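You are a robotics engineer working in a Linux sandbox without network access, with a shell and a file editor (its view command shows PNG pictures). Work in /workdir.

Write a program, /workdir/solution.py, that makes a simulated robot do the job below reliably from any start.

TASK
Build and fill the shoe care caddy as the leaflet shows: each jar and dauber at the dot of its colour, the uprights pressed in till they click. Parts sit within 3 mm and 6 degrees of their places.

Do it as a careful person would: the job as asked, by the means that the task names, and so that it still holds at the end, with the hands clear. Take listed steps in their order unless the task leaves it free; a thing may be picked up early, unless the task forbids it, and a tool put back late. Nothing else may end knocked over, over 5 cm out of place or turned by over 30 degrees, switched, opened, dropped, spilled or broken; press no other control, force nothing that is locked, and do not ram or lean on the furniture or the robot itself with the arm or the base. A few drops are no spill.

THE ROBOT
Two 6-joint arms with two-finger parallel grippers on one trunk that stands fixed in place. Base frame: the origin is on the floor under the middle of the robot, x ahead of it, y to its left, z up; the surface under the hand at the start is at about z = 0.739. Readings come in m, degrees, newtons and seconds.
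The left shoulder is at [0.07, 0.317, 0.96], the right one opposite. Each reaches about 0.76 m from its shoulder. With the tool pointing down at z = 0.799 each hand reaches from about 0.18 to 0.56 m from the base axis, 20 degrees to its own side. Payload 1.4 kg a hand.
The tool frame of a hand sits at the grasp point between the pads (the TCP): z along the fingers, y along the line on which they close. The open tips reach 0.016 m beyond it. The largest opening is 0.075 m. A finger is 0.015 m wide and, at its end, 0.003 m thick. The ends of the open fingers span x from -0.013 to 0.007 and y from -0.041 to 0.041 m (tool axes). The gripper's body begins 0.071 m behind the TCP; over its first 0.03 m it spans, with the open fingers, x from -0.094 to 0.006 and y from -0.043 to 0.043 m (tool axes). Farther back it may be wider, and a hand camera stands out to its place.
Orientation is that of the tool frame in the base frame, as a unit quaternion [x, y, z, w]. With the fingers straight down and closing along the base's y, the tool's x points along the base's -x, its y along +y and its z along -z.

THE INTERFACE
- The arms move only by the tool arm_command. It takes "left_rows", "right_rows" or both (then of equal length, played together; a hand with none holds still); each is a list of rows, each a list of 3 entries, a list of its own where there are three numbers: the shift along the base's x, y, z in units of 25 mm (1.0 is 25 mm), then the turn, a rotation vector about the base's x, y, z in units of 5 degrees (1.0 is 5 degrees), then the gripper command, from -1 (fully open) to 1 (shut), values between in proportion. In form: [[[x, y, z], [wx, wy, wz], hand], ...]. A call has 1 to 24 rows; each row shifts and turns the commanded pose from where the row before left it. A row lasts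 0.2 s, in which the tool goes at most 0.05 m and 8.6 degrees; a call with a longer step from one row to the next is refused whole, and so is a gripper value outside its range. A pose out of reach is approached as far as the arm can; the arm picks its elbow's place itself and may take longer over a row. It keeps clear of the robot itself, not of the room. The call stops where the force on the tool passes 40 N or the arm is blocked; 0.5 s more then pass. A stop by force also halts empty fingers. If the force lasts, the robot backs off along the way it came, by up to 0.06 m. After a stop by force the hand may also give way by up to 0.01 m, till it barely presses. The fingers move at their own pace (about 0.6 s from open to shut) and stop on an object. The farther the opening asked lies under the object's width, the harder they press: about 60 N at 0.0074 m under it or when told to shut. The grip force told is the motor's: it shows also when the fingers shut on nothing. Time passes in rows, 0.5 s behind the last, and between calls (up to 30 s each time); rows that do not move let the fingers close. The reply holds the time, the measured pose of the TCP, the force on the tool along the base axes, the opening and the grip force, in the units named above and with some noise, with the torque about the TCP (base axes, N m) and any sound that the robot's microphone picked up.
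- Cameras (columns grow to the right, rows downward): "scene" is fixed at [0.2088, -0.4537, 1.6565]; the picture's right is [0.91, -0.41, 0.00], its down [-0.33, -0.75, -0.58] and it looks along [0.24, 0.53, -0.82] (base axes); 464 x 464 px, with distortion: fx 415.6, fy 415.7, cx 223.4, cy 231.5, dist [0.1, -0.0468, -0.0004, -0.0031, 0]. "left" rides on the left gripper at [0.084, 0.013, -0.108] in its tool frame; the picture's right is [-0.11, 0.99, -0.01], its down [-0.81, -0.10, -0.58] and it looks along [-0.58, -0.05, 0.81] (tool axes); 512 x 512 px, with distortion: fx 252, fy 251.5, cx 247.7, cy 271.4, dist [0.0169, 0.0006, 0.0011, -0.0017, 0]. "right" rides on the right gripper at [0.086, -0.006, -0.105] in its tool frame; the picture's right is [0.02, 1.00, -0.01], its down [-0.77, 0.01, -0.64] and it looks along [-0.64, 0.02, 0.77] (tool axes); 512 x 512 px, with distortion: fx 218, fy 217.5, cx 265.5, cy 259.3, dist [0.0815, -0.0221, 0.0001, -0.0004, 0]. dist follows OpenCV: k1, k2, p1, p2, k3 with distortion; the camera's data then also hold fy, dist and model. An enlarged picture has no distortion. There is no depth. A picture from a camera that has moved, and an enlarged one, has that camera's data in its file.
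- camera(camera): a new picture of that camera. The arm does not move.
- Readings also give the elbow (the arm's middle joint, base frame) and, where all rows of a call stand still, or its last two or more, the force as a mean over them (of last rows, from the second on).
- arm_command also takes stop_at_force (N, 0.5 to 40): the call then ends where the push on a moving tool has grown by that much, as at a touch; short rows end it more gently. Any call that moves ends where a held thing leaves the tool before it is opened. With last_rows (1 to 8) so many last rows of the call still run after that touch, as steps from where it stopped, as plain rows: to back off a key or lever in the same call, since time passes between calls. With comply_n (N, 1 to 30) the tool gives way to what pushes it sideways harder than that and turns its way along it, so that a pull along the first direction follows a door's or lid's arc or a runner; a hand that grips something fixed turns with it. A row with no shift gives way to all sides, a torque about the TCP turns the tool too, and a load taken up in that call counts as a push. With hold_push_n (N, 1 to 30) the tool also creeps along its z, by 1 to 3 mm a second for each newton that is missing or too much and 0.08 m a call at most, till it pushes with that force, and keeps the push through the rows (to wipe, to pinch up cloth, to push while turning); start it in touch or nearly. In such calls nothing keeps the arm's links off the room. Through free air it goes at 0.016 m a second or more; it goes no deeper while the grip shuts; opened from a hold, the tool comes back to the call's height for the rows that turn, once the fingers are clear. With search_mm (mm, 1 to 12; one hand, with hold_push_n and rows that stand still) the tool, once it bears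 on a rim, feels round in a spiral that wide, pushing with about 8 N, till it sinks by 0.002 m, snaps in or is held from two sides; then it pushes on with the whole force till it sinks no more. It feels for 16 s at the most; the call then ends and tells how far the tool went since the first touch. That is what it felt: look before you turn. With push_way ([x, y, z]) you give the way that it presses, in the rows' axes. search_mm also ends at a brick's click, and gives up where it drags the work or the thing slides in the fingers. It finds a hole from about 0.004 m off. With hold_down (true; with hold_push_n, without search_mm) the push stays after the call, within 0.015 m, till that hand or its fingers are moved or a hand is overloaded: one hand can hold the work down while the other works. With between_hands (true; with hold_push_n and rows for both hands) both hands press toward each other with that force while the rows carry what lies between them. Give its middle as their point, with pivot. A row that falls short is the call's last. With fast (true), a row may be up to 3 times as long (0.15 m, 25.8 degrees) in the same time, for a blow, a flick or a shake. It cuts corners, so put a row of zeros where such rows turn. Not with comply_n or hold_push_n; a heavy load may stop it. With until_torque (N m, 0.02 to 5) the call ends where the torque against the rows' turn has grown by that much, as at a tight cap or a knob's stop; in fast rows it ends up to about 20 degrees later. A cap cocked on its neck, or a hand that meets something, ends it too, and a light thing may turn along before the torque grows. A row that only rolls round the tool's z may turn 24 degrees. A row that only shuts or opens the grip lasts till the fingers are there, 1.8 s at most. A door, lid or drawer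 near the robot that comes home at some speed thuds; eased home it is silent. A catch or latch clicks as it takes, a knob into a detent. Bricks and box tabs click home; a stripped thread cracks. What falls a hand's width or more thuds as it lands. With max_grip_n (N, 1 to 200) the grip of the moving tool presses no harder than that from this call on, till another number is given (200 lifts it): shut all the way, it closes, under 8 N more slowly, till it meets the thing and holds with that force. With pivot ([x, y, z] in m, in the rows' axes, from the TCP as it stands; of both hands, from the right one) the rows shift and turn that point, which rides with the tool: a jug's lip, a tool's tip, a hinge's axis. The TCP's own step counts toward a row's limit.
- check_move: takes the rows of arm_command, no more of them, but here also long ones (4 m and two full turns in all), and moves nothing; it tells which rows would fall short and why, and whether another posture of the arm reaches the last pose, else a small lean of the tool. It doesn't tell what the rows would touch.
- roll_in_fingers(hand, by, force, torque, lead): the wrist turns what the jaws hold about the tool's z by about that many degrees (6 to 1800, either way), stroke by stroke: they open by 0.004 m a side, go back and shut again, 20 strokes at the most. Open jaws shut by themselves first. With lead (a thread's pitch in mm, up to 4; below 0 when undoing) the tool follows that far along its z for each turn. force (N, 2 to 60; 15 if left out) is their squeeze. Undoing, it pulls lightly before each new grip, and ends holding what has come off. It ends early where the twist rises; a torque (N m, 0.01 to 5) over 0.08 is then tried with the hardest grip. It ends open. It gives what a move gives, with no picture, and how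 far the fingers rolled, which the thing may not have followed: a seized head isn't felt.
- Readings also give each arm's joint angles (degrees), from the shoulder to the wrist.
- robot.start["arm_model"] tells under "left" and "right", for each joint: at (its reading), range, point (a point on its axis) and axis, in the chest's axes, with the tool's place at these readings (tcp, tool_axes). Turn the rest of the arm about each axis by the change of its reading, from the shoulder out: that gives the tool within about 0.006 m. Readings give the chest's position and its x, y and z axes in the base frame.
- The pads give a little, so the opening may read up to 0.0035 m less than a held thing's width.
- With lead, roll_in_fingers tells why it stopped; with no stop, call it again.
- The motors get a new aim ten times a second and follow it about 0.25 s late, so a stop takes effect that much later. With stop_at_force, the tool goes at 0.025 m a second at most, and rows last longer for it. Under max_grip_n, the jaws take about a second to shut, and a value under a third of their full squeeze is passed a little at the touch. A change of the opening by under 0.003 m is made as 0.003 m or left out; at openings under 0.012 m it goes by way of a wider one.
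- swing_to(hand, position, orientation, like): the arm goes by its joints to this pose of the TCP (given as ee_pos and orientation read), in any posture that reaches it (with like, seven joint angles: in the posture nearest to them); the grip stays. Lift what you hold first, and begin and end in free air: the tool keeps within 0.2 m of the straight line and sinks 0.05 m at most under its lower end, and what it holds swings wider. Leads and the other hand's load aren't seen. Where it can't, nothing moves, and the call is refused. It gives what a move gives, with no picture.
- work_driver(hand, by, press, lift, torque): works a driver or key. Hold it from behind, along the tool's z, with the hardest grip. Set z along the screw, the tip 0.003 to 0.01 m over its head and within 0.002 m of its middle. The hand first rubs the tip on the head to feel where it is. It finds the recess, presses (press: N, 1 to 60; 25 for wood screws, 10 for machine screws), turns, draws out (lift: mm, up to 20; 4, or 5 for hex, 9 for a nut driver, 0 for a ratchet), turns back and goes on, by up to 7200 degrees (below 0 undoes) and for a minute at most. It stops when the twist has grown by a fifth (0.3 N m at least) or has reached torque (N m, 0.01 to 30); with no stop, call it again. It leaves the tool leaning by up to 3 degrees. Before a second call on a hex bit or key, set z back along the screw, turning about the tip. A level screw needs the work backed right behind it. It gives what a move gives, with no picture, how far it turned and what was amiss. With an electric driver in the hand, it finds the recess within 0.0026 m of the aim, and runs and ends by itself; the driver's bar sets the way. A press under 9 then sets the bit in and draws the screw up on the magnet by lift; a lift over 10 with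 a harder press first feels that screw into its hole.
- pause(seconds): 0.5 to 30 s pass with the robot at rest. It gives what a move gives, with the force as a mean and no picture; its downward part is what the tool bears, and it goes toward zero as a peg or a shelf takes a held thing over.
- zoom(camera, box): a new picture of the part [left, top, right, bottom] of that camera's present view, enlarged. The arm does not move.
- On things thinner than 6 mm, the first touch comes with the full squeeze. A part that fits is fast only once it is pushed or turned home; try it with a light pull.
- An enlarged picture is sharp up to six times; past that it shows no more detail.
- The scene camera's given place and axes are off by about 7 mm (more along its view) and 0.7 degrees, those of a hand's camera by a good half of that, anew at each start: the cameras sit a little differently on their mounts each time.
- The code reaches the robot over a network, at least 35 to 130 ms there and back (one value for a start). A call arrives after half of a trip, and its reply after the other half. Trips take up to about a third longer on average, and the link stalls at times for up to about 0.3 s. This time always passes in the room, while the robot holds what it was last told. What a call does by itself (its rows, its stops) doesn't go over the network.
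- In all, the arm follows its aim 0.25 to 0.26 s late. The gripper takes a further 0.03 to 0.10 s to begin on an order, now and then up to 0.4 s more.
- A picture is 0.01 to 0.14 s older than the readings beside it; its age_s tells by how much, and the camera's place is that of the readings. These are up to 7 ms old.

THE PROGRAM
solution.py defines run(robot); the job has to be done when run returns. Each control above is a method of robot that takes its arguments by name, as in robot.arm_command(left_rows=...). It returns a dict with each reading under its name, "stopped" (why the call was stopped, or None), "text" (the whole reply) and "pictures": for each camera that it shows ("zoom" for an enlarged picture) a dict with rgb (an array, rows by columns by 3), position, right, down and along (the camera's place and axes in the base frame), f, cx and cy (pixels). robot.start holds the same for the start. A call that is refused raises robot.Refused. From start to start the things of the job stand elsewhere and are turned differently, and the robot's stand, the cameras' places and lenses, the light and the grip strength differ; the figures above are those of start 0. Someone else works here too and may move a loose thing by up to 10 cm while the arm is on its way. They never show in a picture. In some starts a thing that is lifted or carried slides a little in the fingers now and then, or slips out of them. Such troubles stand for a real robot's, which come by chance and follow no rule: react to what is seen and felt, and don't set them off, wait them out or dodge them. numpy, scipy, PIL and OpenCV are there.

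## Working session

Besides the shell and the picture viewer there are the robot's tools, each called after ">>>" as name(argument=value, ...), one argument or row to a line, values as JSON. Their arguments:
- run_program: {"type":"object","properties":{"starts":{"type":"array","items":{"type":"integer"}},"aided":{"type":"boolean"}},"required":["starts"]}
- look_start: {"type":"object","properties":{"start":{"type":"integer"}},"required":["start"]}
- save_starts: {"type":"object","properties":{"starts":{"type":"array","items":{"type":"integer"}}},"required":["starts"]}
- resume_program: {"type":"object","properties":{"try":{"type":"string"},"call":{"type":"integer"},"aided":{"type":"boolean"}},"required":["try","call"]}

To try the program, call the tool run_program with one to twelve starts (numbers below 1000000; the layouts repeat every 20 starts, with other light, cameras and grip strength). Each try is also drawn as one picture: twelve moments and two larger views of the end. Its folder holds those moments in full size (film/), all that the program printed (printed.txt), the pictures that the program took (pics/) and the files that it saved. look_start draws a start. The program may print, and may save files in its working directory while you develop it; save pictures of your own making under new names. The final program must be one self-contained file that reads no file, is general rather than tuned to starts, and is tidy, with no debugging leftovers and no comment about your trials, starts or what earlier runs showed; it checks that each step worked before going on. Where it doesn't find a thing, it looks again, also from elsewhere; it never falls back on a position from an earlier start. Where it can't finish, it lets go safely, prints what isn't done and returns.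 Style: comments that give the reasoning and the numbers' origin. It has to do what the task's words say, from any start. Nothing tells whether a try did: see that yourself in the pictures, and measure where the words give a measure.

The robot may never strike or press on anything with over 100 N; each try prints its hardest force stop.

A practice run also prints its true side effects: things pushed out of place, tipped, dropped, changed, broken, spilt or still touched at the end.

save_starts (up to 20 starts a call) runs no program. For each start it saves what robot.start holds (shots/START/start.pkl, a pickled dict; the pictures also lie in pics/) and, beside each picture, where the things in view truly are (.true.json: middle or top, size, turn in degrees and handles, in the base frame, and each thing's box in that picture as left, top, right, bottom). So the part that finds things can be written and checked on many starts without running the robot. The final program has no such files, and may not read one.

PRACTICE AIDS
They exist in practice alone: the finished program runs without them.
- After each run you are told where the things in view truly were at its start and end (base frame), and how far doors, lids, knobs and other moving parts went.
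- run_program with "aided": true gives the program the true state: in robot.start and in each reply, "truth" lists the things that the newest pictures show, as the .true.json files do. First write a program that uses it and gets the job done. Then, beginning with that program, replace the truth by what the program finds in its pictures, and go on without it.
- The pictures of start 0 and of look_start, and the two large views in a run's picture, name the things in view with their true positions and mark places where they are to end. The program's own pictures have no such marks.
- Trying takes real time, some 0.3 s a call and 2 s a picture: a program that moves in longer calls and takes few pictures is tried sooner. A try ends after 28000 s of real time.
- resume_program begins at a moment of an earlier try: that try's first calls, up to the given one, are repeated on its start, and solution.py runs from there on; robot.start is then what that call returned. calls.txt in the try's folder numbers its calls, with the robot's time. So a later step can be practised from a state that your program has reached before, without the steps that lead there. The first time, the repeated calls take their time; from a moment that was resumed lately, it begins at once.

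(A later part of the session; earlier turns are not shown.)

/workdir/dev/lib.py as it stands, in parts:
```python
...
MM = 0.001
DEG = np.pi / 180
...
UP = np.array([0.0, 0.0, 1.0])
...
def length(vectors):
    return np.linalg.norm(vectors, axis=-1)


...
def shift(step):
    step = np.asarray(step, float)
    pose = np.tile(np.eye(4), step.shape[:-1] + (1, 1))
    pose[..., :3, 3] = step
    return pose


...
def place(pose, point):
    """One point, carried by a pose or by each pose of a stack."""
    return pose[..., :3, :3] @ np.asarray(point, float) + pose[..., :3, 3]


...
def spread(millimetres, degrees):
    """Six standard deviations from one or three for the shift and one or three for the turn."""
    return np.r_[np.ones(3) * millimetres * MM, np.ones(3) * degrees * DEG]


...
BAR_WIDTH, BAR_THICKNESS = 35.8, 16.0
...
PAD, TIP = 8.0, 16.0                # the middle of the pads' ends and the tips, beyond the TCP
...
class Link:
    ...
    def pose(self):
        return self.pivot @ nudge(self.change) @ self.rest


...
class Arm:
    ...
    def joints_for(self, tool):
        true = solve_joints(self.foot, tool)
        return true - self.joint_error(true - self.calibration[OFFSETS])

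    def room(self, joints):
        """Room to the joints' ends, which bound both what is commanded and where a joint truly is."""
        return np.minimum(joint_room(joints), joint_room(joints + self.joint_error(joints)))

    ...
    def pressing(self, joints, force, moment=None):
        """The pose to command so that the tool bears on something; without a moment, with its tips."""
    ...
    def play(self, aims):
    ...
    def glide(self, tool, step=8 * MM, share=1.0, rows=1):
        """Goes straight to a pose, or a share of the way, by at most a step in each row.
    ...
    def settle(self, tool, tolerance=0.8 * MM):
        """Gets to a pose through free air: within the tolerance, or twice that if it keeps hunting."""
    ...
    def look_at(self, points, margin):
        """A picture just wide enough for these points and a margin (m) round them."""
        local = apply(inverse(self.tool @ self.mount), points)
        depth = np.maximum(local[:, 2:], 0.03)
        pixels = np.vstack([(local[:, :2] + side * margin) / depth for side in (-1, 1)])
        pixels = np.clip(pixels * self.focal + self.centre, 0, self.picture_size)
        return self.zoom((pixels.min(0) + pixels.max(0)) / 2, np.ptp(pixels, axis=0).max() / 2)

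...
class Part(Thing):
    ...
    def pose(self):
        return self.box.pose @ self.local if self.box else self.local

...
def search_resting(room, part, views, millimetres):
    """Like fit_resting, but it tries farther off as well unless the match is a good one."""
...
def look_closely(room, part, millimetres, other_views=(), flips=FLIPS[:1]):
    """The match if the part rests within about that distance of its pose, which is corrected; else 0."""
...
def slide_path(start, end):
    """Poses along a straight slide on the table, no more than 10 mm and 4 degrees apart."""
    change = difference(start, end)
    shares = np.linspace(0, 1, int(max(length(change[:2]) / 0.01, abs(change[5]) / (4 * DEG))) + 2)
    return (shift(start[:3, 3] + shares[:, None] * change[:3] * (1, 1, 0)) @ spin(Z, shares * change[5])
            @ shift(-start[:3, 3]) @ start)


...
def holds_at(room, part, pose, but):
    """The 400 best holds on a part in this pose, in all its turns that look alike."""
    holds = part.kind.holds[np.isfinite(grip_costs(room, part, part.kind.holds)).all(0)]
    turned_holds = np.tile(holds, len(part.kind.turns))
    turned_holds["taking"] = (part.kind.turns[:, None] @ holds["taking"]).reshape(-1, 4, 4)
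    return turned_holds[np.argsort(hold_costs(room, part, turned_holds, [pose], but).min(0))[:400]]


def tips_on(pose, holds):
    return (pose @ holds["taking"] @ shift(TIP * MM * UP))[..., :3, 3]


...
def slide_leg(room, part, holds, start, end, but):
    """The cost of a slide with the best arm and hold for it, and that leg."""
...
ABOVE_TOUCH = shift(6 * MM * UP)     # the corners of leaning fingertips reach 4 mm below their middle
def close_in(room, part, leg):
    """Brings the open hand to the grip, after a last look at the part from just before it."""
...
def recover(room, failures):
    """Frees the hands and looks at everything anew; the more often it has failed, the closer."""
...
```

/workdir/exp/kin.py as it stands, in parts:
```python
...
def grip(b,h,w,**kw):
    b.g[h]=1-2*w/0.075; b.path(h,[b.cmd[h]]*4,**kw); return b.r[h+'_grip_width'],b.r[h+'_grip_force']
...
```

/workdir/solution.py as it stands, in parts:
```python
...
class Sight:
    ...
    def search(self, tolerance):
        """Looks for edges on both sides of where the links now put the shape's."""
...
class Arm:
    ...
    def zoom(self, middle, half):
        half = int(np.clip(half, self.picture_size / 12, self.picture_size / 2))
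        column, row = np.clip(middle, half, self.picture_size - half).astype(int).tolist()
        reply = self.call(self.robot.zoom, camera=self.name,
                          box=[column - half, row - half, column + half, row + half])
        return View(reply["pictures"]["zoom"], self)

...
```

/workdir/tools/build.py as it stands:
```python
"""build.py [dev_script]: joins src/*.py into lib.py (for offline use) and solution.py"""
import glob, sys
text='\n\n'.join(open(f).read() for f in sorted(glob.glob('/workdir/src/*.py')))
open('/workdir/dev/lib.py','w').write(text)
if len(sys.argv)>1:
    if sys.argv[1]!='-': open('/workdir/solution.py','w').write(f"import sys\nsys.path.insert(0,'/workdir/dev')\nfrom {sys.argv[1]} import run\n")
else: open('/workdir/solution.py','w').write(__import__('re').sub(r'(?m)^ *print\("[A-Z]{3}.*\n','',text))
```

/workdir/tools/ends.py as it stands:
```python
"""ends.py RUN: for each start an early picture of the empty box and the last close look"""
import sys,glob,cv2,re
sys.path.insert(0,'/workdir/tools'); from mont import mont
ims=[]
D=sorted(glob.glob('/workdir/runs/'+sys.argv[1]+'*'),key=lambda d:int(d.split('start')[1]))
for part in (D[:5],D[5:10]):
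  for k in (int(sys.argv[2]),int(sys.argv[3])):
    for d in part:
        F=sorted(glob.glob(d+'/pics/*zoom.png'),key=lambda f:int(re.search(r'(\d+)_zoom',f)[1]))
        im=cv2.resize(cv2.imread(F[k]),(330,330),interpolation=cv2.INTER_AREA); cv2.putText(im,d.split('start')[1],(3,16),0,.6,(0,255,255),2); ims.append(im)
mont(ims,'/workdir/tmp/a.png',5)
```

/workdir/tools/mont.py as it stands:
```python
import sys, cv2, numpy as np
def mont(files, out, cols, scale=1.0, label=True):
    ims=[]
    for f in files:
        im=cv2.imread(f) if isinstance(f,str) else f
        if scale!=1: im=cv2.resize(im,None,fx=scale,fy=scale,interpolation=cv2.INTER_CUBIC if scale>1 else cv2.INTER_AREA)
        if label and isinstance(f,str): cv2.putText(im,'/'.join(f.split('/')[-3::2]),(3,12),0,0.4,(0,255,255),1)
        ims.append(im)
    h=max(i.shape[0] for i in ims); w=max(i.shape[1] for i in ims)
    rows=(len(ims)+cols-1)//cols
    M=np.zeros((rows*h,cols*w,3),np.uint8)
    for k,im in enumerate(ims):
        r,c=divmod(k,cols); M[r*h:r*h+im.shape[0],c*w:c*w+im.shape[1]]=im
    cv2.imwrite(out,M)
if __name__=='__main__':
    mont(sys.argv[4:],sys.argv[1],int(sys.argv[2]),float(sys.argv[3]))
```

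>>> run_program(
  starts=[103,104,106,107,108,110,111,112,113,114],
)

```text
start 103: the program ran to its end; ended at 1748 s after 1199 calls; force stops 0; side effects: none; picture: runs/046_start103/film.png
truly, at the start (base frame, m): caddy box middle [0.417, -0.036, 0.755], turned -97.0 degrees; long divider middle [0.507, -0.284, 0.756], turned -93.0 degrees; short divider middle [0.431, -0.274, 0.756], turned 177.0 degrees; short divider middle [0.469, -0.276, 0.756], turned 177.0 degrees; shine brush middle [0.53, -0.473, 0.759], turned -5.0 degrees; handle bar middle [0.659, -0.019, 0.745], turned 126.0 degrees; black cream jar middle [0.382, 0.341, 0.759], turned 37.0 degrees; black cream dauber middle [0.419, 0.237, 0.789], turned 57.0 degrees; brown cream jar middle [0.561, 0.359, 0.759], turned 168.0 degrees; brown cream dauber middle [0.374, 0.208, 0.789], turned -3.0 degrees; red cream jar middle [0.801, 0.28, 0.759], turned 137.0 degrees; red cream dauber middle [0.464, 0.265, 0.789], turned 14.0 degrees; peg middle [0.628, -0.297, 0.749], turned -90.0 degrees; peg middle [0.628, -0.348, 0.749], turned -90.0 degrees; upright middle [0.489, 0.207, 0.814], turned 32.0 degrees; upright middle [0.416, 0.161, 0.814], turned 32.0 degrees
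truly, at the end (base frame, m): caddy box middle [0.416, -0.036, 0.755], turned -97.0 degrees; long divider middle [0.408, -0.035, 0.758], turned -97.0 degrees; short divider middle [0.385, 0.001, 0.758], turned -98.0 degrees; short divider middle [0.376, -0.063, 0.758], turned -97.0 degrees; shine brush middle [0.44, -0.037, 0.767], turned 83.0 degrees; handle bar middle [0.409, -0.035, 0.863], turned 83.0 degrees; black cream jar middle [0.386, 0.033, 0.767], turned 14.0 degrees; black cream dauber middle [0.49, 0.02, 0.792], turned -25.0 degrees; brown cream jar middle [0.377, -0.03, 0.767], turned 101.0 degrees; brown cream dauber middle [0.481, -0.044, 0.792], turned 124.0 degrees; red cream jar middle [0.368, -0.095, 0.767], turned 143.0 degrees; red cream dauber middle [0.473, -0.109, 0.792], turned 53.0 degrees; peg middle [0.417, 0.082, 0.875], turned -97.0 degrees; peg middle [0.387, -0.149, 0.875], turned -97.0 degrees; upright middle [0.424, 0.08, 0.817], turned 82.0 degrees; upright middle [0.394, -0.15, 0.817], turned -97.0 degrees
Trouble: the left arm was stopped: stopped in row 5 (left hand): the held thing left the tool; the commanded pose is now the measured one.
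The caddy is built and filled.

start 104: the program ran to its end; ended at 2453 s after 1529 calls; force stops 0; side effects: none; picture: runs/046_start104/film.png
truly, at the start (base frame, m): caddy box middle [0.462, -0.029, 0.754], turned 89.0 degrees; long divider middle [0.469, -0.313, 0.755], turned -90.0 degrees; short divider middle [0.384, -0.313, 0.755], turned -180.0 degrees; short divider middle [0.426, -0.313, 0.755], turned 179.0 degrees; shine brush middle [0.525, -0.475, 0.759], turned 171.0 degrees; handle bar middle [0.699, 0.125, 0.744], turned 88.0 degrees; black cream jar middle [0.413, 0.395, 0.759], turned 107.0 degrees; black cream dauber middle [0.486, 0.175, 0.793], turned -103.0 degrees; brown cream jar middle [0.628, 0.36, 0.759], turned 34.0 degrees; brown cream dauber middle [0.493, 0.292, 0.793], turned 17.0 degrees; red cream jar middle [0.724, 0.326, 0.759], turned -93.0 degrees; red cream dauber middle [0.49, 0.233, 0.793], turned -170.0 degrees; peg middle [0.641, -0.196, 0.747], turned -91.0 degrees; peg middle [0.64, -0.246, 0.747], turned -91.0 degrees; upright middle [0.562, 0.277, 0.82], turned 86.0 degrees; upright middle [0.556, 0.181, 0.82], turned 86.0 degrees
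truly, at the end (base frame, m): caddy box middle [0.403, -0.003, 0.754], turned 21.0 degrees; long divider middle [0.405, -0.011, 0.758], turned 21.0 degrees; short divider middle [0.383, -0.052, 0.758], turned 21.0 degrees; short divider middle [0.449, -0.026, 0.758], turned 21.0 degrees; shine brush middle [0.392, 0.022, 0.768], turned -159.0 degrees; handle bar middle [0.406, -0.011, 0.875], turned 21.0 degrees; black cream jar middle [0.351, -0.069, 0.768], turned 24.0 degrees; black cream dauber middle [0.31, 0.039, 0.796], turned -128.0 degrees; brown cream jar middle [0.418, -0.045, 0.768], turned 9.0 degrees; brown cream dauber middle [0.377, 0.065, 0.796], turned -23.0 degrees; red cream jar middle [0.487, -0.019, 0.768], turned -120.0 degrees; red cream dauber middle [0.444, 0.091, 0.796], turned -90.0 degrees; peg middle [0.288, -0.063, 0.888], turned 22.0 degrees; peg middle [0.529, 0.029, 0.888], turned 16.0 degrees; upright middle [0.526, 0.035, 0.824], turned 21.0 degrees; upright middle [0.285, -0.057, 0.824], turned 21.0 degrees
Trouble: the black jar does not sit in its place.
Trouble: the bar is not where it was left.
Trouble: the bar is not where it was left.
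The caddy is built and filled.

start 106: the program ran to its end; ended at 1634 s after 1146 calls; force stops 0; side effects: none; picture: runs/046_start106/film.png
truly, at the start (base frame, m): caddy box middle [0.396, -0.03, 0.754], turned 5.0 degrees; long divider middle [0.449, -0.309, 0.755], turned -89.0 degrees; short divider middle [0.364, -0.311, 0.755], turned -179.0 degrees; short divider middle [0.407, -0.31, 0.755], turned -179.0 degrees; shine brush middle [0.291, -0.418, 0.759], turned -175.0 degrees; handle bar middle [0.655, 0.125, 0.743], turned -107.0 degrees; black cream jar middle [0.551, 0.402, 0.759], turned -56.0 degrees; black cream dauber middle [0.44, 0.218, 0.792], turned -101.0 degrees; brown cream jar middle [0.42, 0.404, 0.759], turned 45.0 degrees; brown cream dauber middle [0.477, 0.33, 0.792], turned 144.0 degrees; red cream jar middle [0.664, 0.343, 0.759], turned -175.0 degrees; red cream dauber middle [0.458, 0.274, 0.792], turned 125.0 degrees; peg middle [0.528, -0.249, 0.747], turned -87.0 degrees; peg middle [0.53, -0.295, 0.747], turned -87.0 degrees; upright middle [0.539, 0.298, 0.82], turned 72.0 degrees; upright middle [0.509, 0.206, 0.82], turned 72.0 degrees
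truly, at the end (base frame, m): caddy box middle [0.396, -0.03, 0.754], turned 5.0 degrees; long divider middle [0.396, -0.039, 0.758], turned 5.0 degrees; short divider middle [0.363, -0.072, 0.758], turned 5.0 degrees; short divider middle [0.435, -0.067, 0.758], turned 5.0 degrees; shine brush middle [0.392, -0.003, 0.767], turned -175.0 degrees; handle bar middle [0.396, -0.039, 0.875], turned -175.0 degrees; black cream jar middle [0.327, -0.081, 0.767], turned -111.0 degrees; black cream dauber middle [0.318, 0.037, 0.796], turned 69.0 degrees; brown cream jar middle [0.399, -0.074, 0.767], turned -85.0 degrees; brown cream dauber middle [0.389, 0.043, 0.796], turned 89.0 degrees; red cream jar middle [0.471, -0.068, 0.767], turned 160.0 degrees; red cream dauber middle [0.462, 0.049, 0.796], turned 10.0 degrees; peg middle [0.268, -0.056, 0.889], turned 5.0 degrees; peg middle [0.527, -0.036, 0.889], turned 3.0 degrees; upright middle [0.267, -0.049, 0.823], turned 5.0 degrees; upright middle [0.526, -0.028, 0.824], turned 5.0 degrees
Trouble: the black jar is not where it was.
The caddy is built and filled.

start 107: the program ran to its end; ended at 1478 s after 1078 calls; force stops 0; side effects: none; picture: runs/046_start107/film.png
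truly, at the start (base frame, m): caddy box middle [0.403, -0.056, 0.757], turned -7.0 degrees; long divider middle [0.407, -0.361, 0.759], turned -107.0 degrees; short divider middle [0.329, -0.337, 0.759], turned 163.0 degrees; short divider middle [0.368, -0.349, 0.759], turned 163.0 degrees; shine brush middle [0.529, -0.457, 0.762], turned 156.0 degrees; handle bar middle [0.611, -0.111, 0.747], turned -111.0 degrees; black cream jar middle [0.437, 0.28, 0.762], turned 165.0 degrees; black cream dauber middle [0.463, 0.159, 0.794], turned -153.0 degrees; brown cream jar middle [0.665, 0.134, 0.762], turned 85.0 degrees; brown cream dauber middle [0.456, 0.103, 0.794], turned -146.0 degrees; red cream jar middle [0.622, 0.262, 0.762], turned 153.0 degrees; red cream dauber middle [0.47, 0.214, 0.794], turned 78.0 degrees; peg middle [0.651, -0.323, 0.751], turned -119.0 degrees; peg middle [0.625, -0.371, 0.751], turned -117.0 degrees; upright middle [0.535, 0.196, 0.82], turned 83.0 degrees; upright middle [0.523, 0.105, 0.82], turned 86.0 degrees
truly, at the end (base frame, m): caddy box middle [0.403, -0.056, 0.757], turned -7.0 degrees; long divider middle [0.402, -0.064, 0.762], turned 173.0 degrees; short divider middle [0.364, -0.089, 0.762], turned -7.0 degrees; short divider middle [0.432, -0.097, 0.762], turned -7.0 degrees; shine brush middle [0.404, -0.031, 0.77], turned 173.0 degrees; handle bar middle [0.401, -0.064, 0.873], turned 173.0 degrees; black cream jar middle [0.329, -0.089, 0.77], turned -52.0 degrees; black cream dauber middle [0.343, 0.02, 0.797], turned -144.0 degrees; brown cream jar middle [0.397, -0.099, 0.77], turned 34.0 degrees; brown cream dauber middle [0.411, 0.012, 0.797], turned 27.0 degrees; red cream jar middle [0.468, -0.106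, 0.77], turned 131.0 degrees; red cream dauber middle [0.479, 0.004, 0.797], turned -33.0 degrees; peg middle [0.279, -0.057, 0.885], turned -6.0 degrees; peg middle [0.524, -0.086, 0.885], turned -8.0 degrees; upright middle [0.28, -0.05, 0.824], turned -7.0 degrees; upright middle [0.524, -0.079, 0.824], turned 173.0 degrees
The caddy is built and filled.

start 108: the program ran to its end; ended at 1541 s after 1080 calls; force stops 0; side effects: none; picture: runs/046_start108/film.png
truly, at the start (base frame, m): caddy box middle [0.484, 0.103, 0.751], turned -89.0 degrees; long divider middle [0.519, -0.183, 0.752], turned -63.0 degrees; short divider middle [0.447, -0.219, 0.752], turned -153.0 degrees; short divider middle [0.483, -0.201, 0.752], turned -153.0 degrees; shine brush middle [0.617, -0.339, 0.756], turned 4.0 degrees; handle bar middle [0.631, 0.229, 0.741], turned -99.0 degrees; black cream jar middle [0.571, 0.481, 0.756], turned -18.0 degrees; black cream dauber middle [0.31, 0.265, 0.787], turned 59.0 degrees; brown cream jar middle [0.334, 0.491, 0.756], turned 153.0 degrees; brown cream dauber middle [0.295, 0.318, 0.787], turned -42.0 degrees; red cream jar middle [0.454, 0.402, 0.756], turned -43.0 degrees; red cream dauber middle [0.28, 0.371, 0.787], turned 17.0 degrees; peg middle [0.667, -0.111, 0.745], turned -69.0 degrees; peg middle [0.687, -0.161, 0.745], turned -69.0 degrees; upright middle [0.345, 0.379, 0.813], turned 106.0 degrees; upright middle [0.37, 0.292, 0.813], turned 106.0 degrees
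truly, at the end (base frame, m): caddy box middle [0.372, 0.042, 0.751], turned 18.0 degrees; long divider middle [0.374, 0.033, 0.755], turned 18.0 degrees; short divider middle [0.351, -0.004, 0.755], turned 18.0 degrees; short divider middle [0.415, 0.016, 0.755], turned 18.0 degrees; shine brush middle [0.364, 0.065, 0.764], turned 18.0 degrees; handle bar middle [0.375, 0.034, 0.864], turned -162.0 degrees; black cream jar middle [0.321, -0.018, 0.764], turned -75.0 degrees; black cream dauber middle [0.287, 0.085, 0.79], turned -144.0 degrees; brown cream jar middle [0.384, 0.002, 0.764], turned 35.0 degrees; brown cream dauber middle [0.351, 0.106, 0.79], turned 96.0 degrees; red cream jar middle [0.449, 0.023, 0.764], turned 95.0 degrees; red cream dauber middle [0.415, 0.127, 0.79], turned -40.0 degrees; peg middle [0.262, -0.01, 0.877], turned 17.0 degrees; peg middle [0.492, 0.065, 0.877], turned 17.0 degrees; upright middle [0.259, -0.004, 0.816], turned 19.0 degrees; upright middle [0.49, 0.072, 0.816], turned 18.0 degrees
The caddy is built and filled.

start 110: the program ran to its end; ended at 1664 s after 1130 calls; force stops 0; side effects: none; picture: runs/046_start110/film.png
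truly, at the start (base frame, m): caddy box middle [0.427, 0.061, 0.756], turned 86.0 degrees; long divider middle [0.416, -0.226, 0.757], turned -79.0 degrees; short divider middle [0.332, -0.242, 0.757], turned -169.0 degrees; short divider middle [0.374, -0.234, 0.757], turned -169.0 degrees; shine brush middle [0.414, -0.382, 0.76], turned -5.0 degrees; handle bar middle [0.606, 0.124, 0.745], turned -83.0 degrees; black cream jar middle [0.611, 0.367, 0.76], turned 39.0 degrees; black cream dauber middle [0.385, 0.376, 0.794], turned -18.0 degrees; brown cream jar middle [0.317, 0.336, 0.76], turned 179.0 degrees; brown cream dauber middle [0.378, 0.259, 0.794], turned 134.0 degrees; red cream jar middle [0.723, 0.429, 0.76], turned 39.0 degrees; red cream dauber middle [0.382, 0.318, 0.794], turned -47.0 degrees; peg middle [0.569, -0.167, 0.749], turned -113.0 degrees; peg middle [0.55, -0.212, 0.749], turned -113.0 degrees; upright middle [0.453, 0.361, 0.821], turned 87.0 degrees; upright middle [0.448, 0.266, 0.821], turned 87.0 degrees
truly, at the end (base frame, m): caddy box middle [0.354, 0.02, 0.756], turned 21.0 degrees; long divider middle [0.356, 0.012, 0.76], turned -159.0 degrees; short divider middle [0.334, -0.029, 0.76], turned 21.0 degrees; short divider middle [0.401, -0.004, 0.76], turned 21.0 degrees; shine brush middle [0.345, 0.046, 0.769], turned 21.0 degrees; handle bar middle [0.356, 0.012, 0.876], turned 21.0 degrees; black cream jar middle [0.303, -0.045, 0.769], turned -60.0 degrees; black cream dauber middle [0.261, 0.063, 0.797], turned -87.0 degrees; brown cream jar middle [0.369, -0.02, 0.769], turned -56.0 degrees; brown cream dauber middle [0.328, 0.088, 0.797], turned -70.0 degrees; red cream jar middle [0.437, 0.005, 0.769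], turned -90.0 degrees; red cream dauber middle [0.395, 0.113, 0.797], turned -86.0 degrees; peg middle [0.239, -0.039, 0.889], turned 20.0 degrees; peg middle [0.479, 0.051, 0.889], turned 18.0 degrees; upright middle [0.237, -0.033, 0.825], turned 21.0 degrees; upright middle [0.477, 0.058, 0.824], turned 21.0 degrees
The caddy is built and filled.

start 111: the program ran to its end; ended at 1999 s after 1351 calls; force stops 0; side effects: none; picture: runs/046_start111/film.png
truly, at the start (base frame, m): caddy box middle [0.415, 0.005, 0.755], turned -122.0 degrees; long divider middle [0.525, -0.354, 0.756], turned -113.0 degrees; short divider middle [0.456, -0.314, 0.756], turned 157.0 degrees; short divider middle [0.492, -0.33, 0.756], turned 157.0 degrees; shine brush middle [0.318, -0.387, 0.759], turned -78.0 degrees; handle bar middle [0.661, 0.064, 0.745], turned -97.0 degrees; black cream jar middle [0.42, 0.396, 0.759], turned -175.0 degrees; black cream dauber middle [0.499, 0.309, 0.79], turned -74.0 degrees; brown cream jar middle [0.705, 0.373, 0.759], turned 134.0 degrees; brown cream dauber middle [0.503, 0.2, 0.79], turned 165.0 degrees; red cream jar middle [0.712, 0.248, 0.759], turned -95.0 degrees; red cream dauber middle [0.501, 0.254, 0.79], turned -13.0 degrees; peg middle [0.619, -0.27, 0.749], turned -72.0 degrees; peg middle [0.635, -0.321, 0.749], turned -72.0 degrees; upright middle [0.564, 0.302, 0.816], turned -90.0 degrees; upright middle [0.567, 0.212, 0.816], turned 92.0 degrees
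truly, at the end (base frame, m): caddy box middle [0.415, 0.005, 0.755], turned -123.0 degrees; long divider middle [0.408, 0.009, 0.759], turned -123.0 degrees; short divider middle [0.401, 0.053, 0.759], turned -123.0 degrees; short divider middle [0.365, -0.003, 0.759], turned -123.0 degrees; shine brush middle [0.436, -0.008, 0.767], turned 57.0 degrees; handle bar middle [0.409, 0.009, 0.867], turned -123.0 degrees; black cream jar middle [0.416, 0.084, 0.767], turned 122.0 degrees; black cream dauber middle [0.508, 0.024, 0.793], turned -107.0 degrees; brown cream jar middle [0.38, 0.027, 0.767], turned 146.0 degrees; brown cream dauber middle [0.472, -0.032, 0.793], turned 117.0 degrees; red cream jar middle [0.344, -0.03, 0.767], turned -179.0 degrees; red cream dauber middle [0.436, -0.088, 0.793], turned -16.0 degrees; peg middle [0.466, 0.115, 0.88], turned -120.0 degrees; peg middle [0.338, -0.089, 0.88], turned -122.0 degrees; upright middle [0.473, 0.11, 0.82], turned -123.0 degrees; upright middle [0.343, -0.092, 0.819], turned 57.0 degrees
Trouble: the left arm was stopped: stopped in row 1 (left hand): the held thing left the tool; the commanded pose is now the measured one.
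Trouble: the bar is not where it was left.
The caddy is built and filled.

start 112: the program ran to its end; ended at 1967 s after 1258 calls; force stops 0; side effects: none; picture: runs/046_start112/film.png
truly, at the start (base frame, m): caddy box middle [0.457, -0.274, 0.755], turned -134.0 degrees; long divider middle [0.26, -0.445, 0.756], turned -127.0 degrees; short divider middle [0.186, -0.4, 0.756], turned 143.0 degrees; short divider middle [0.22, -0.426, 0.756], turned 143.0 degrees; shine brush middle [0.197, -0.588, 0.76], turned -17.0 degrees; handle bar middle [0.256, -0.149, 0.745], turned 59.0 degrees; black cream jar middle [0.526, 0.207, 0.76], turned 47.0 degrees; black cream dauber middle [0.426, 0.167, 0.794], turned 1.0 degrees; brown cream jar middle [0.724, -0.167, 0.76], turned 73.0 degrees; brown cream dauber middle [0.397, 0.115, 0.794], turned 99.0 degrees; red cream jar middle [0.749, 0.071, 0.76], turned -175.0 degrees; red cream dauber middle [0.368, 0.063, 0.794], turned 132.0 degrees; peg middle [0.37, -0.471, 0.748], turned -119.0 degrees; peg middle [0.345, -0.515, 0.748], turned -119.0 degrees; upright middle [0.482, 0.123, 0.822], turned -121.0 degrees; upright middle [0.435, 0.039, 0.822], turned 61.0 degrees
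truly, at the end (base frame, m): caddy box middle [0.457, -0.274, 0.755], turned -134.0 degrees; long divider middle [0.451, -0.268, 0.76], turned 46.0 degrees; short divider middle [0.454, -0.22, 0.76], turned -134.0 degrees; short divider middle [0.403, -0.271, 0.76], turned -134.0 degrees; shine brush middle [0.479, -0.293, 0.769], turned 46.0 degrees; handle bar middle [0.451, -0.268, 0.877], turned 46.0 degrees; black cream jar middle [0.476, -0.192, 0.769], turned -59.0 degrees; black cream dauber middle [0.561, -0.273, 0.797], turned -59.0 degrees; brown cream jar middle [0.426, -0.242, 0.769], turned 58.0 degrees; brown cream dauber middle [0.51, -0.325, 0.797], turned 55.0 degrees; red cream jar middle [0.375, -0.295, 0.769], turned 115.0 degrees; red cream dauber middle [0.459, -0.376, 0.797], turned -122.0 degrees; peg middle [0.537, -0.17, 0.89], turned -131.0 degrees; peg middle [0.355, -0.356, 0.891], turned -134.0 degrees; upright middle [0.542, -0.175, 0.825], turned 46.0 degrees; upright middle [0.36, -0.361, 0.825], turned 46.0 degrees
The caddy is built and filled.

start 113: the program ran to its end; ended at 2274 s after 1264 calls; force stops 0; side effects: none; picture: runs/046_start113/film.png
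truly, at the start (base frame, m): caddy box middle [0.465, -0.01, 0.75], turned -142.0 degrees; long divider middle [0.541, -0.221, 0.751], turned -94.0 degrees; short divider middle [0.466, -0.216, 0.751], turned 176.0 degrees; short divider middle [0.504, -0.219, 0.751], turned 176.0 degrees; shine brush middle [0.389, -0.342, 0.754], turned -140.0 degrees; handle bar middle [0.685, 0.062, 0.741], turned 100.0 degrees; black cream jar middle [0.471, 0.414, 0.754], turned 107.0 degrees; black cream dauber middle [0.504, 0.19, 0.784], turned -98.0 degrees; brown cream jar middle [0.29, 0.316, 0.754], turned -19.0 degrees; brown cream dauber middle [0.485, 0.238, 0.784], turned -97.0 degrees; red cream jar middle [0.647, 0.252, 0.754], turned -79.0 degrees; red cream dauber middle [0.467, 0.286, 0.784], turned -133.0 degrees; peg middle [0.637, -0.226, 0.745], turned -130.0 degrees; peg middle [0.604, -0.264, 0.745], turned -130.0 degrees; upright middle [0.527, 0.299, 0.808], turned 111.0 degrees; upright middle [0.557, 0.22, 0.808], turned 111.0 degrees
truly, at the end (base frame, m): caddy box middle [0.324, 0.052, 0.75], turned -72.0 degrees; long divider middle [0.316, 0.05, 0.754], turned 108.0 degrees; short divider middle [0.281, 0.072, 0.754], turned -72.0 degrees; short divider middle [0.3, 0.011, 0.754], turned -71.0 degrees; shine brush middle [0.347, 0.059, 0.762], turned -72.0 degrees; handle bar middle [0.661, 0.059, 0.75], turned 101.0 degrees; black cream jar middle [0.267, 0.1, 0.762], turned -10.0 degrees; black cream dauber middle [0.364, 0.132, 0.787], turned -108.0 degrees; brown cream jar middle [0.287, 0.039, 0.762], turned 0.0 degrees; brown cream dauber middle [0.384, 0.072, 0.787], turned -109.0 degrees; red cream jar middle [0.308, -0.022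, 0.762], turned -179.0 degrees; red cream dauber middle [0.404, 0.012, 0.787], turned -159.0 degrees; peg middle [0.637, -0.226, 0.745], turned -130.0 degrees; peg middle [0.604, -0.264, 0.745], turned -130.0 degrees; upright middle [0.352, -0.058, 0.811], turned 108.0 degrees; upright middle [0.281, 0.157, 0.811], turned 108.0 degrees
Trouble: the red jar is not where it was.
Trouble: the bar is not where it was left.
Trouble: there is no way to bring the bar to its place.
Trouble: there is no way to bring the bar to its place.
Trouble: there is no way to bring the bar to its place.
Trouble: there is no way to bring the bar to its place.
Trouble: there is no way to bring the bar to its place.
Trouble: there is no way to bring the bar to its place.
Trouble: there is no way to bring the bar to its place.
Not done: bar, peg, peg.

start 114: the program ran to its end; ended at 1978 s after 1252 calls; force stops 0; side effects: none; picture: runs/046_start114/film.png
truly, at the start (base frame, m): caddy box middle [0.513, -0.052, 0.753], turned -107.0 degrees; long divider middle [0.492, -0.324, 0.754], turned -93.0 degrees; short divider middle [0.413, -0.33, 0.754], turned 177.0 degrees; short divider middle [0.453, -0.331, 0.754], turned 177.0 degrees; shine brush middle [0.521, -0.492, 0.758], turned 1.0 degrees; handle bar middle [0.65, -0.059, 0.743], turned -99.0 degrees; black cream jar middle [0.416, 0.352, 0.758], turned -168.0 degrees; black cream dauber middle [0.421, 0.19, 0.789], turned -112.0 degrees; brown cream jar middle [0.698, 0.314, 0.758], turned -107.0 degrees; brown cream dauber middle [0.471, 0.286, 0.789], turned -28.0 degrees; red cream jar middle [0.549, 0.352, 0.758], turned 140.0 degrees; red cream dauber middle [0.446, 0.238, 0.789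], turned -110.0 degrees; peg middle [0.606, -0.288, 0.748], turned -120.0 degrees; peg middle [0.579, -0.334, 0.748], turned -120.0 degrees; upright middle [0.523, 0.247, 0.814], turned 62.0 degrees; upright middle [0.482, 0.168, 0.814], turned 62.0 degrees
truly, at the end (base frame, m): caddy box middle [0.356, -0.019, 0.753], turned 41.0 degrees; long divider middle [0.361, -0.025, 0.757], turned -139.0 degrees; short divider middle [0.354, -0.069, 0.757], turned 42.0 degrees; short divider middle [0.405, -0.025, 0.757], turned 41.0 degrees; shine brush middle [0.34, -0.001, 0.765], turned 41.0 degrees; handle bar middle [0.361, -0.025, 0.865], turned -139.0 degrees; black cream jar middle [0.334, -0.093, 0.766], turned 23.0 degrees; black cream dauber middle [0.262, -0.012, 0.792], turned 50.0 degrees; brown cream jar middle [0.382, -0.05, 0.766], turned 172.0 degrees; brown cream dauber middle [0.313, 0.032, 0.792], turned -120.0 degrees; red cream jar middle [0.434, -0.006, 0.766], turned 94.0 degrees; red cream dauber middle [0.363, 0.075, 0.792], turned -130.0 degrees; peg middle [0.276, -0.109, 0.877], turned 41.0 degrees; peg middle [0.455, 0.05, 0.877], turned 41.0 degrees; upright middle [0.271, -0.103, 0.817], turned -139.0 degrees; upright middle [0.451, 0.053, 0.817], turned 41.0 degrees
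Trouble: the red jar is not where it was.
The caddy is built and filled.
```

```bash
cd /workdir && cp solution.py tmp/solution_046.py && cp -r src src_046 && cat > tmp/r046.txt <<'E'
103:416 -36 755 -97;408 -35 758 -97;385 1 758 -98;376 -63 758 -97;440 -37 767 83;409 -35 863 83;386 33 767 0;490 20 792 0;377 -30 767 0;481 -44 792 0;368 -95 767 0;473 -109 792 0;417 82 875 -97;387 -149 875 -97;424 80 817 82;394 -150 817 -97
104:403 -3 754 21;405 -11 758 21;383 -52 758 21;449 -26 758 21;392 22 768 -159;406 -11 875 21;351 -69 768 0;310 39 796 0;418 -45 768 0;377 65 796 0;487 -19 768 0;444 91 796 0;288 -63 888 22;529 29 888 16;526 35 824 21;285 -57 824 21
106:396 -30 754 5;396 -39 758 5;363 -72 758 5;435 -67 758 5;392 -3 767 -175;396 -39 875 -175;327 -81 767 0;318 37 796 0;399 -74 767 0;389 43 796 0;471 -68 767 0;462 49 796 0;268 -56 889 5;527 -36 889 3;267 -49 823 5;526 -28 824 5
107:403 -56 757 -7;402 -64 762 173;364 -89 762 -7;432 -97 762 -7;404 -31 770 173;401 -64 873 173;329 -89 770 0;343 20 797 0;397 -99 770 0;411 12 797 0;468 -106 770 0;479 4 797 0;279 -57 885 -6;524 -86 885 -8;280 -50 824 -7;524 -79 824 173
108:372 42 751 18;374 33 755 18;351 -4 755 18;415 16 755 18;364 65 764 18;375 34 864 -162;321 -18 764 0;287 85 790 0;384 2 764 0;351 106 790 0;449 23 764 0;415 127 790 0;262 -10 877 17;492 65 877 17;259 -4 816 19;490 72 816 18
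110:354 20 756 21;356 12 760 -159;334 -29 760 21;401 -4 760 21;345 46 769 21;356 12 876 21;303 -45 769 0;261 63 797 0;369 -20 769 0;328 88 797 0;437 5 769 0;395 113 797 0;239 -39 889 20;479 51 889 18;237 -33 825 21;477 58 824 21
111:415 5 755 -123;408 9 759 -123;401 53 759 -123;365 -3 759 -123;436 -8 767 57;409 9 867 -123;416 84 767 0;508 24 793 0;380 27 767 0;472 -32 793 0;344 -30 767 0;436 -88 793 0;466 115 880 -120;338 -89 880 -122;473 110 820 -123;343 -92 819 57
112:457 -274 755 -134;451 -268 760 46;454 -220 760 -134;403 -271 760 -134;479 -293 769 46;451 -268 877 46;476 -192 769 0;561 -273 797 0;426 -242 769 0;510 -325 797 0;375 -295 769 0;459 -376 797 0;537 -170 890 -131;355 -356 891 -134;542 -175 825 46;360 -361 825 46
114:356 -19 753 41;361 -25 757 -139;354 -69 757 42;405 -25 757 41;340 -1 765 41;361 -25 865 -139;334 -93 766 0;262 -12 792 0;382 -50 766 0;313 32 792 0;434 -6 766 0;363 75 792 0;276 -109 877 41;455 50 877 41;271 -103 817 -139;451 53 817 41
E
python tools/rscore.py tmp/r046.txt
cat > tools/Z <<'E'
#!/usr/bin/env python3
"""Z run a b: pattern of moves and pictures, with the pictures' file numbers"""
import sys,glob,re,itertools
d=glob.glob('/workdir/runs/'+sys.argv[1])[0]; C=[l.split() for l in open(d+'/calls.txt')]
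P=iter(sorted(int(re.search(r'(\d+)_zoom',f)[1]) for f in glob.glob(d+'/pics/*zoom.png'))); out=[]
for k,g in itertools.groupby(C,lambda c:c[-1]=='zoom'):
    g=list(g); p=[next(P) for _ in g] if k else 0
    if int(sys.argv[2])<=int(g[0][0])<=int(sys.argv[3]): out.append(('%d%s'%(p[0],"'"*(len(g)-1))) if k else '.'*len(g))
print(''.join(out))
E
chmod +x tools/Z; tools/Z 046_start113 900 1060;  tools/Z 046_start104 1000 1300; tools/Z 046_start111 950 1130
```

```text
103 s 0.962 worst brush 2.1 (raw 1.9) mean 0.8 yaw 1 jars kbr daubers kbr upright dz [-0.1 -0.1]
104 s 1.065 worst jar 2.1 (raw 2.0) mean 0.9 yaw 5 jars kbr daubers kbr upright dz [0.3 0.3]
106 s 1.073 worst brush 1.5 (raw 1.8) mean 0.7 yaw 2 jars kbr daubers kbr upright dz [-0.8  0.2]
107 s 1.015 worst jar 2.2 (raw 2.2) mean 1.0 yaw 1 jars kbr daubers kbr upright dz [0.5 0.5]
108 s 1.001 worst long divider 1.0 (raw 1.5) mean 0.6 yaw 1 jars kbr daubers kbr upright dz [-0.2 -0.2]
110 s 1.061 worst brush 1.2 (raw 1.9) mean 0.7 yaw 3 jars kbr daubers kbr upright dz [ 0.2 -0.8]
111 s 0.994 worst peg 2.0 (raw 2.6) mean 0.8 yaw 3 jars kbr daubers kbr upright dz [ 0.5 -0.5]
112 s 1.075 worst brush 2.7 (raw 3.0) mean 0.9 yaw 3 jars kbr daubers kbr upright dz [-0.4 -0.4]
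114 s 0.984 worst peg 2.4 (raw 1.8) mean 0.9 yaw 1 jars kbr daubers kbr upright dz [-0.4 -0.4]
961'.....968'.971'.974'.977'.980'.983'.986'.989'.....996'....1002........1012..1015....1020'.1023'..1027'.1030'..1034'.1037'..1042'..1046'..1050..1053.1055.1057...1062'..1066'..1070'.1073'..1077'..1081'..1085'..1089'..1093'.1096'....1103'..1107'.1110'..1114'.1117'.1120'
......1064'...1069................1087'.1090'........1100'.....1107'....1113'.1116'.1119'.1122'.1125'.1128'.1131'.1134'.1137'.1140'.....1147'...1152.......1161..1164......1171'.1174'..1178'..1182'..1186'.1189'.1192'.1195'..1200..1203..1206.1208....1213......1221..1224....1229'..1233'.1236'.1239'.1242'..1246'..1250'.1253'.1256'.1259'..1263.1266..1269.1271...1275..............1290.1292...1297......1304.1306...1310...............1326'...1331'...1336'.........1347'.1350'.1353'.1356'.1359'.1362'.
.1010'.1013'.1016'.1019'.1022'...1027'....1033....................1054'..1058'......1066'.1070'.1073'.1076'.1079'.1082'.1085'.1088'.....1095'...1100.................1118'..1122'.1125'.1128'.1131'.1134'.1137'.1140'.1143'.1146'.......1155'...1161.......1169..1172......1179'..1183'.1186'.1189'..
```

```bash
cd /workdir && tools/P 046_start113 0.55 5 1002 1012 1015 f8 f11 && cp tmp/a.png tmp/b1.png && tools/P 046_start104 0.55 5 1152 1161 1213 1221 1275 && cp tmp/a.png tmp/b2.png && tools/P 046_start111 0.55 5 1161 1169 1172 1225 1235 && python tools/mont.py tmp/a.png 1 1 tmp/b1.png tmp/b2.png tmp/a.png; for f in 046_start113/pics/1002 046_start104/pics/1152 046_start104/pics/1213 046_start111/pics/1161; do tr -d ' \n' < runs/${f}_zoom.json | cut -c1-140; echo; done
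```

```text
{"position":[0.5351,-0.0739,0.846],"right":[-0.5592,0.3355,-0.7581],"down":[-0.1551,0.856,0.4932],"along":[0.8144,0.3935,-0.4266],"f":371.8,

{"position":[0.5376,-0.031,0.8559],"right":[0.3654,0.3197,0.8742],"down":[0.2128,-0.943,0.2558],"along":[0.9062,0.0926,-0.4127],"f":467.7,"c

{"position":[0.525,-0.0368,0.8398],"right":[0.1891,0.4943,0.8484],"down":[0.2117,-0.8643,0.4562],"along":[0.9588,0.0934,-0.2681],"f":411.0,"

{"position":[0.5335,-0.1361,0.8203],"right":[-0.824,0.4956,-0.2744],"down":[-0.1107,0.334,0.9361],"along":[0.5557,0.8017,-0.2203],"f":616.2,
```

View /workdir/tmp/a.png

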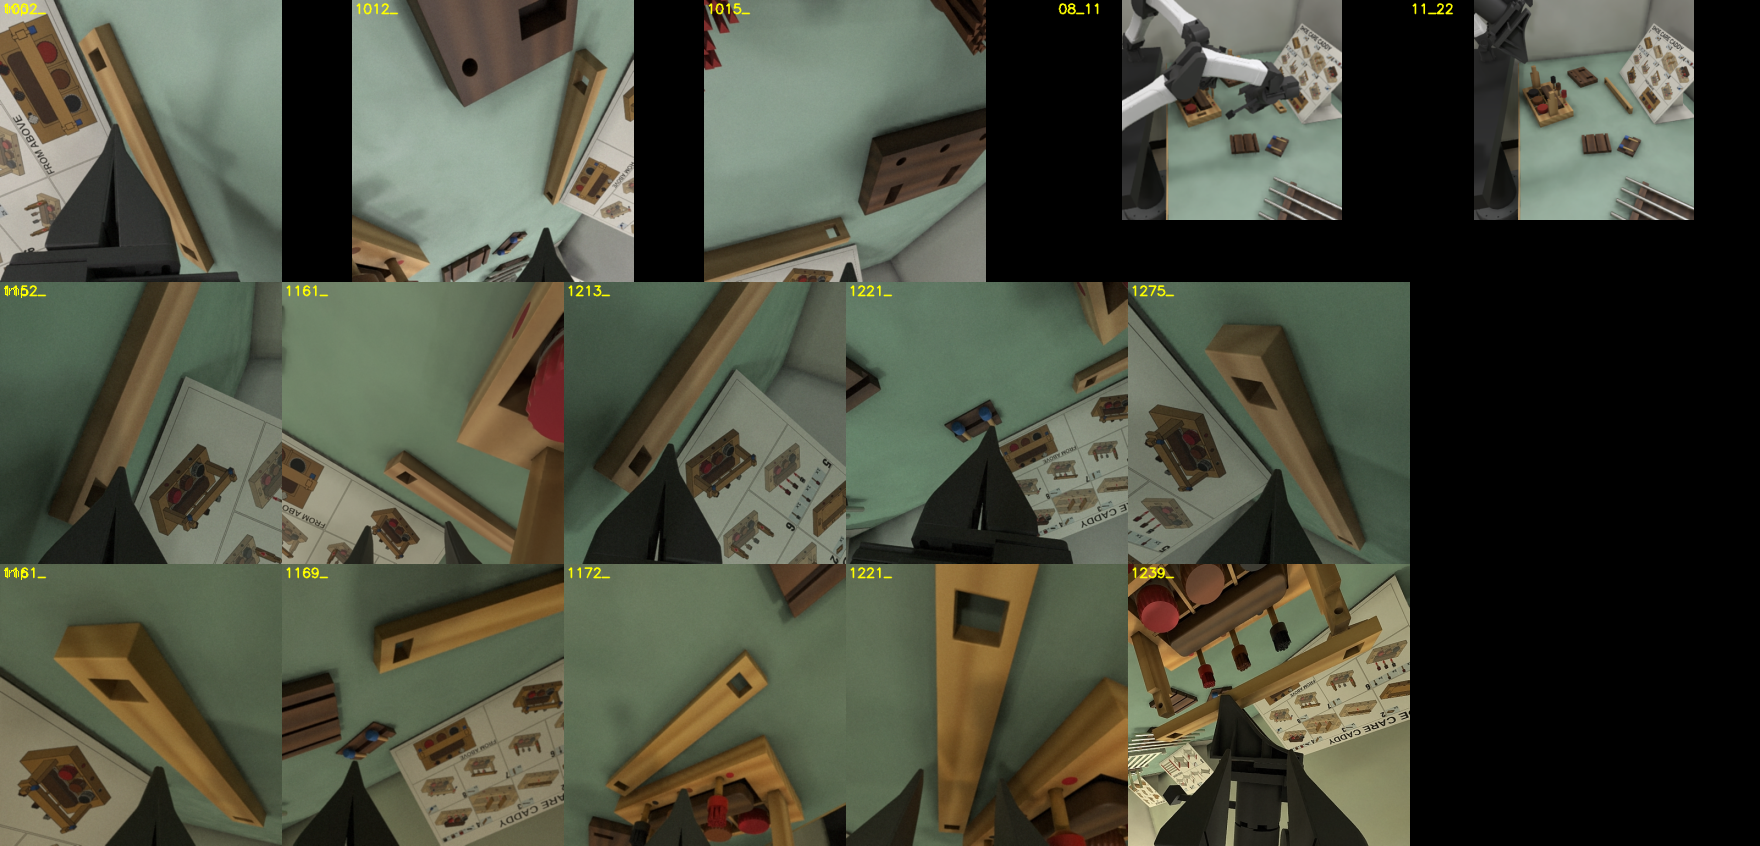

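```bash
cd /workdir && cat dev/vw.py | head -30 && cat > dev/xbar.py <<'E'
"""experiment: where do the tips bear on the bar, and does it follow?"""
import lib
from lib import *
from vw import tpose
def truth(spy):
    for c in ('scene','right','left'):
        for t in spy.camera(camera=c).get('truth',[]):
            if t['name']=='handle bar': return np.r_[np.multiply(t['centre'],1000),t['yaw'],t['tilt']]
def tip_seen(room,arm,part,away):
    v=arm.look_at(part.corners,0.02); part.askew=True; e,pose=search_resting(room,part,[v],3); part.askew=False
    t=place(arm.tool,TIP*MM*UP); d=t-place(pose,(0,0,BAR_THICKNESS*room.scale*MM)); n=pose[:3,Y]*np.sign(pose[:3,Y]@away)
    return 'e%.2f out %.1f up %.1f F %s'%(e,d@n*1000,d@pose[:3,Z]*1000,np.round([arm.wrench[0]@away,arm.wrench[0,Z]]))
def experiment(room,spy):
    part=[p for p in room.parts if p.name=='bar'][0]; but=[part]
    for k in range(4):
        holds=holds_at(room,part,part.pose,but); start=part.pose
        away=start[:3,Y]*np.sign(start[X,Y]); end=shift(-0.03*away)@start
        mid=length((tips_on(start,holds)-part.middle)[:,:2])<.02
        T=start@holds['taking']; rolled=np.abs(T[:,Z,Y])>.7
        sel=holds[mid&(rolled if k%2==0 else np.abs(T[:,Z,Y])<.45)]
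        if not len(sel): print('none',k); continue
        cost,leg=slide_leg(room,part,sel,start,end,but)
        if np.isinf(cost): print('inf',k); continue
        arm,hold=leg.arm,leg.grip['taking']; a=truth(spy)
        print('TRY',k,spy.n,arm.name,'cost %.1f'%cost,'toolz',(start@hold)[Z,:3].round(2),'joints',(arm.joints_for(start@hold)/DEG).round())
        try:
            close_in(room,part,leg)
            arm.settle(ABOVE_TOUCH@part.pose@hold,1.5*MM); print('  above',spy.n,tip_seen(room,arm,part,away),'lead',(arm.lead/spread(1,1)).round(1))
            down,along=-8*UP,-3*away
            postures=arm.joints_for(slide_path(part.pose,leg.end)@hold)
            arm.play([arm.pressing(postures[0],s*down) for s in(.3,.6,1,1)]); print('  pressed',spy.n,tip_seen(room,arm,part,away),'bar',truth(spy)-a)
            arm.play([*(arm.pressing(j,down+along) for j in postures),arm.pressing(postures[-1],down)]); b=truth(spy)
            part.pose=shift((b-a)[:3]*(MM,MM,0))@part.pose
            print('  drawn',spy.n,tip_seen(room,arm,part,away),'bar',b-a)
            arm.play([*(arm.pressing(j,down-along) for j in postures[::-1]),*(arm.pressing(postures[0],s*down) for s in(1,1,.5,0))])
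            arm.glide(shift(30*MM*UP)@arm.tool); print('  back',truth(spy)-a); part.pose=start
            if not look_closely(room,part,20): break
        except Trouble as t: print('trouble',t); recover(room,1)
E
echo "dict(only=('none',),exp='xbar')" > dev/cfg.txt && python tools/build.py drv
```

```text
"""views_of(run, room, a, b): the views of calls a..b, rebuilt from pics and moves"""
from mv import *
import json
def views_of(run,room,a,b):
    d='/workdir/runs/'+run; calls=[l.split() for l in open(d+'/calls.txt')]
    zs=[int(c[0]) for c in calls if c[0].isdigit() and c[-1]=='zoom']
    fs=sorted(glob.glob(d+'/pics/*_zoom.png'),key=lambda f:int(f.split('/')[-1].split('_')[0]))
    M=pickle.load(open(d+'/moves.pkl','rb')); out=[]
    for n,f in zip(zs,fs):
        if not a<=n<=b: continue
        p=json.load(open(f[:-3]+'json')); p['rgb']=cv2.imread(f)[:,:,::-1].copy()
        for arm in room.arms:
            m=[m for m in M if m[0]<=n and m[1]==arm.name][-1]; arm.joints=m[5]; arm.width=m[8]; arm.stated_tool=arm.stated(m[4]); arm.aim=arm.stated(m[3])
        arm=min(room.arms,key=lambda arm:length((arm.stated_tool@arm.stated_mount)[:3,3]-p['position']))
        v=View(p,arm); v.call=n; out.append(v)
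    import collections
    C=collections.Counter((v.focal,*v.centre) for v in out)
    for v in out: v.wide=C[(v.focal,*v.centre)]>2 and v.focal>300
    return out
def truth_at(run,n):
    T=pickle.load(open('/workdir/runs/'+run+'/truth.pkl','rb')); out={}
    for k,L in T:
        if k>n: break
        for t in L: out[t['name'],tuple(np.round(np.array(t['centre'])/.01))]=t
    return list(out.values())
def first_cp(run): return min(int(f.split('cp')[-1][:-4]) for f in glob.glob(f'/workdir/runs/{run}/cp*.pkl'))
def tpose(t): return shift(t['centre'])@spin(Z,t['yaw']*DEG)
def gauge_of(run):
    n=first_cp(run); room=cp(run,n); T=pickle.load(open('/workdir/runs/'+run+'/truth.pkl','rb'))
    b=[t for k,L in T if k<=n for t in L if t['name']=='caddy box'][-1]
```

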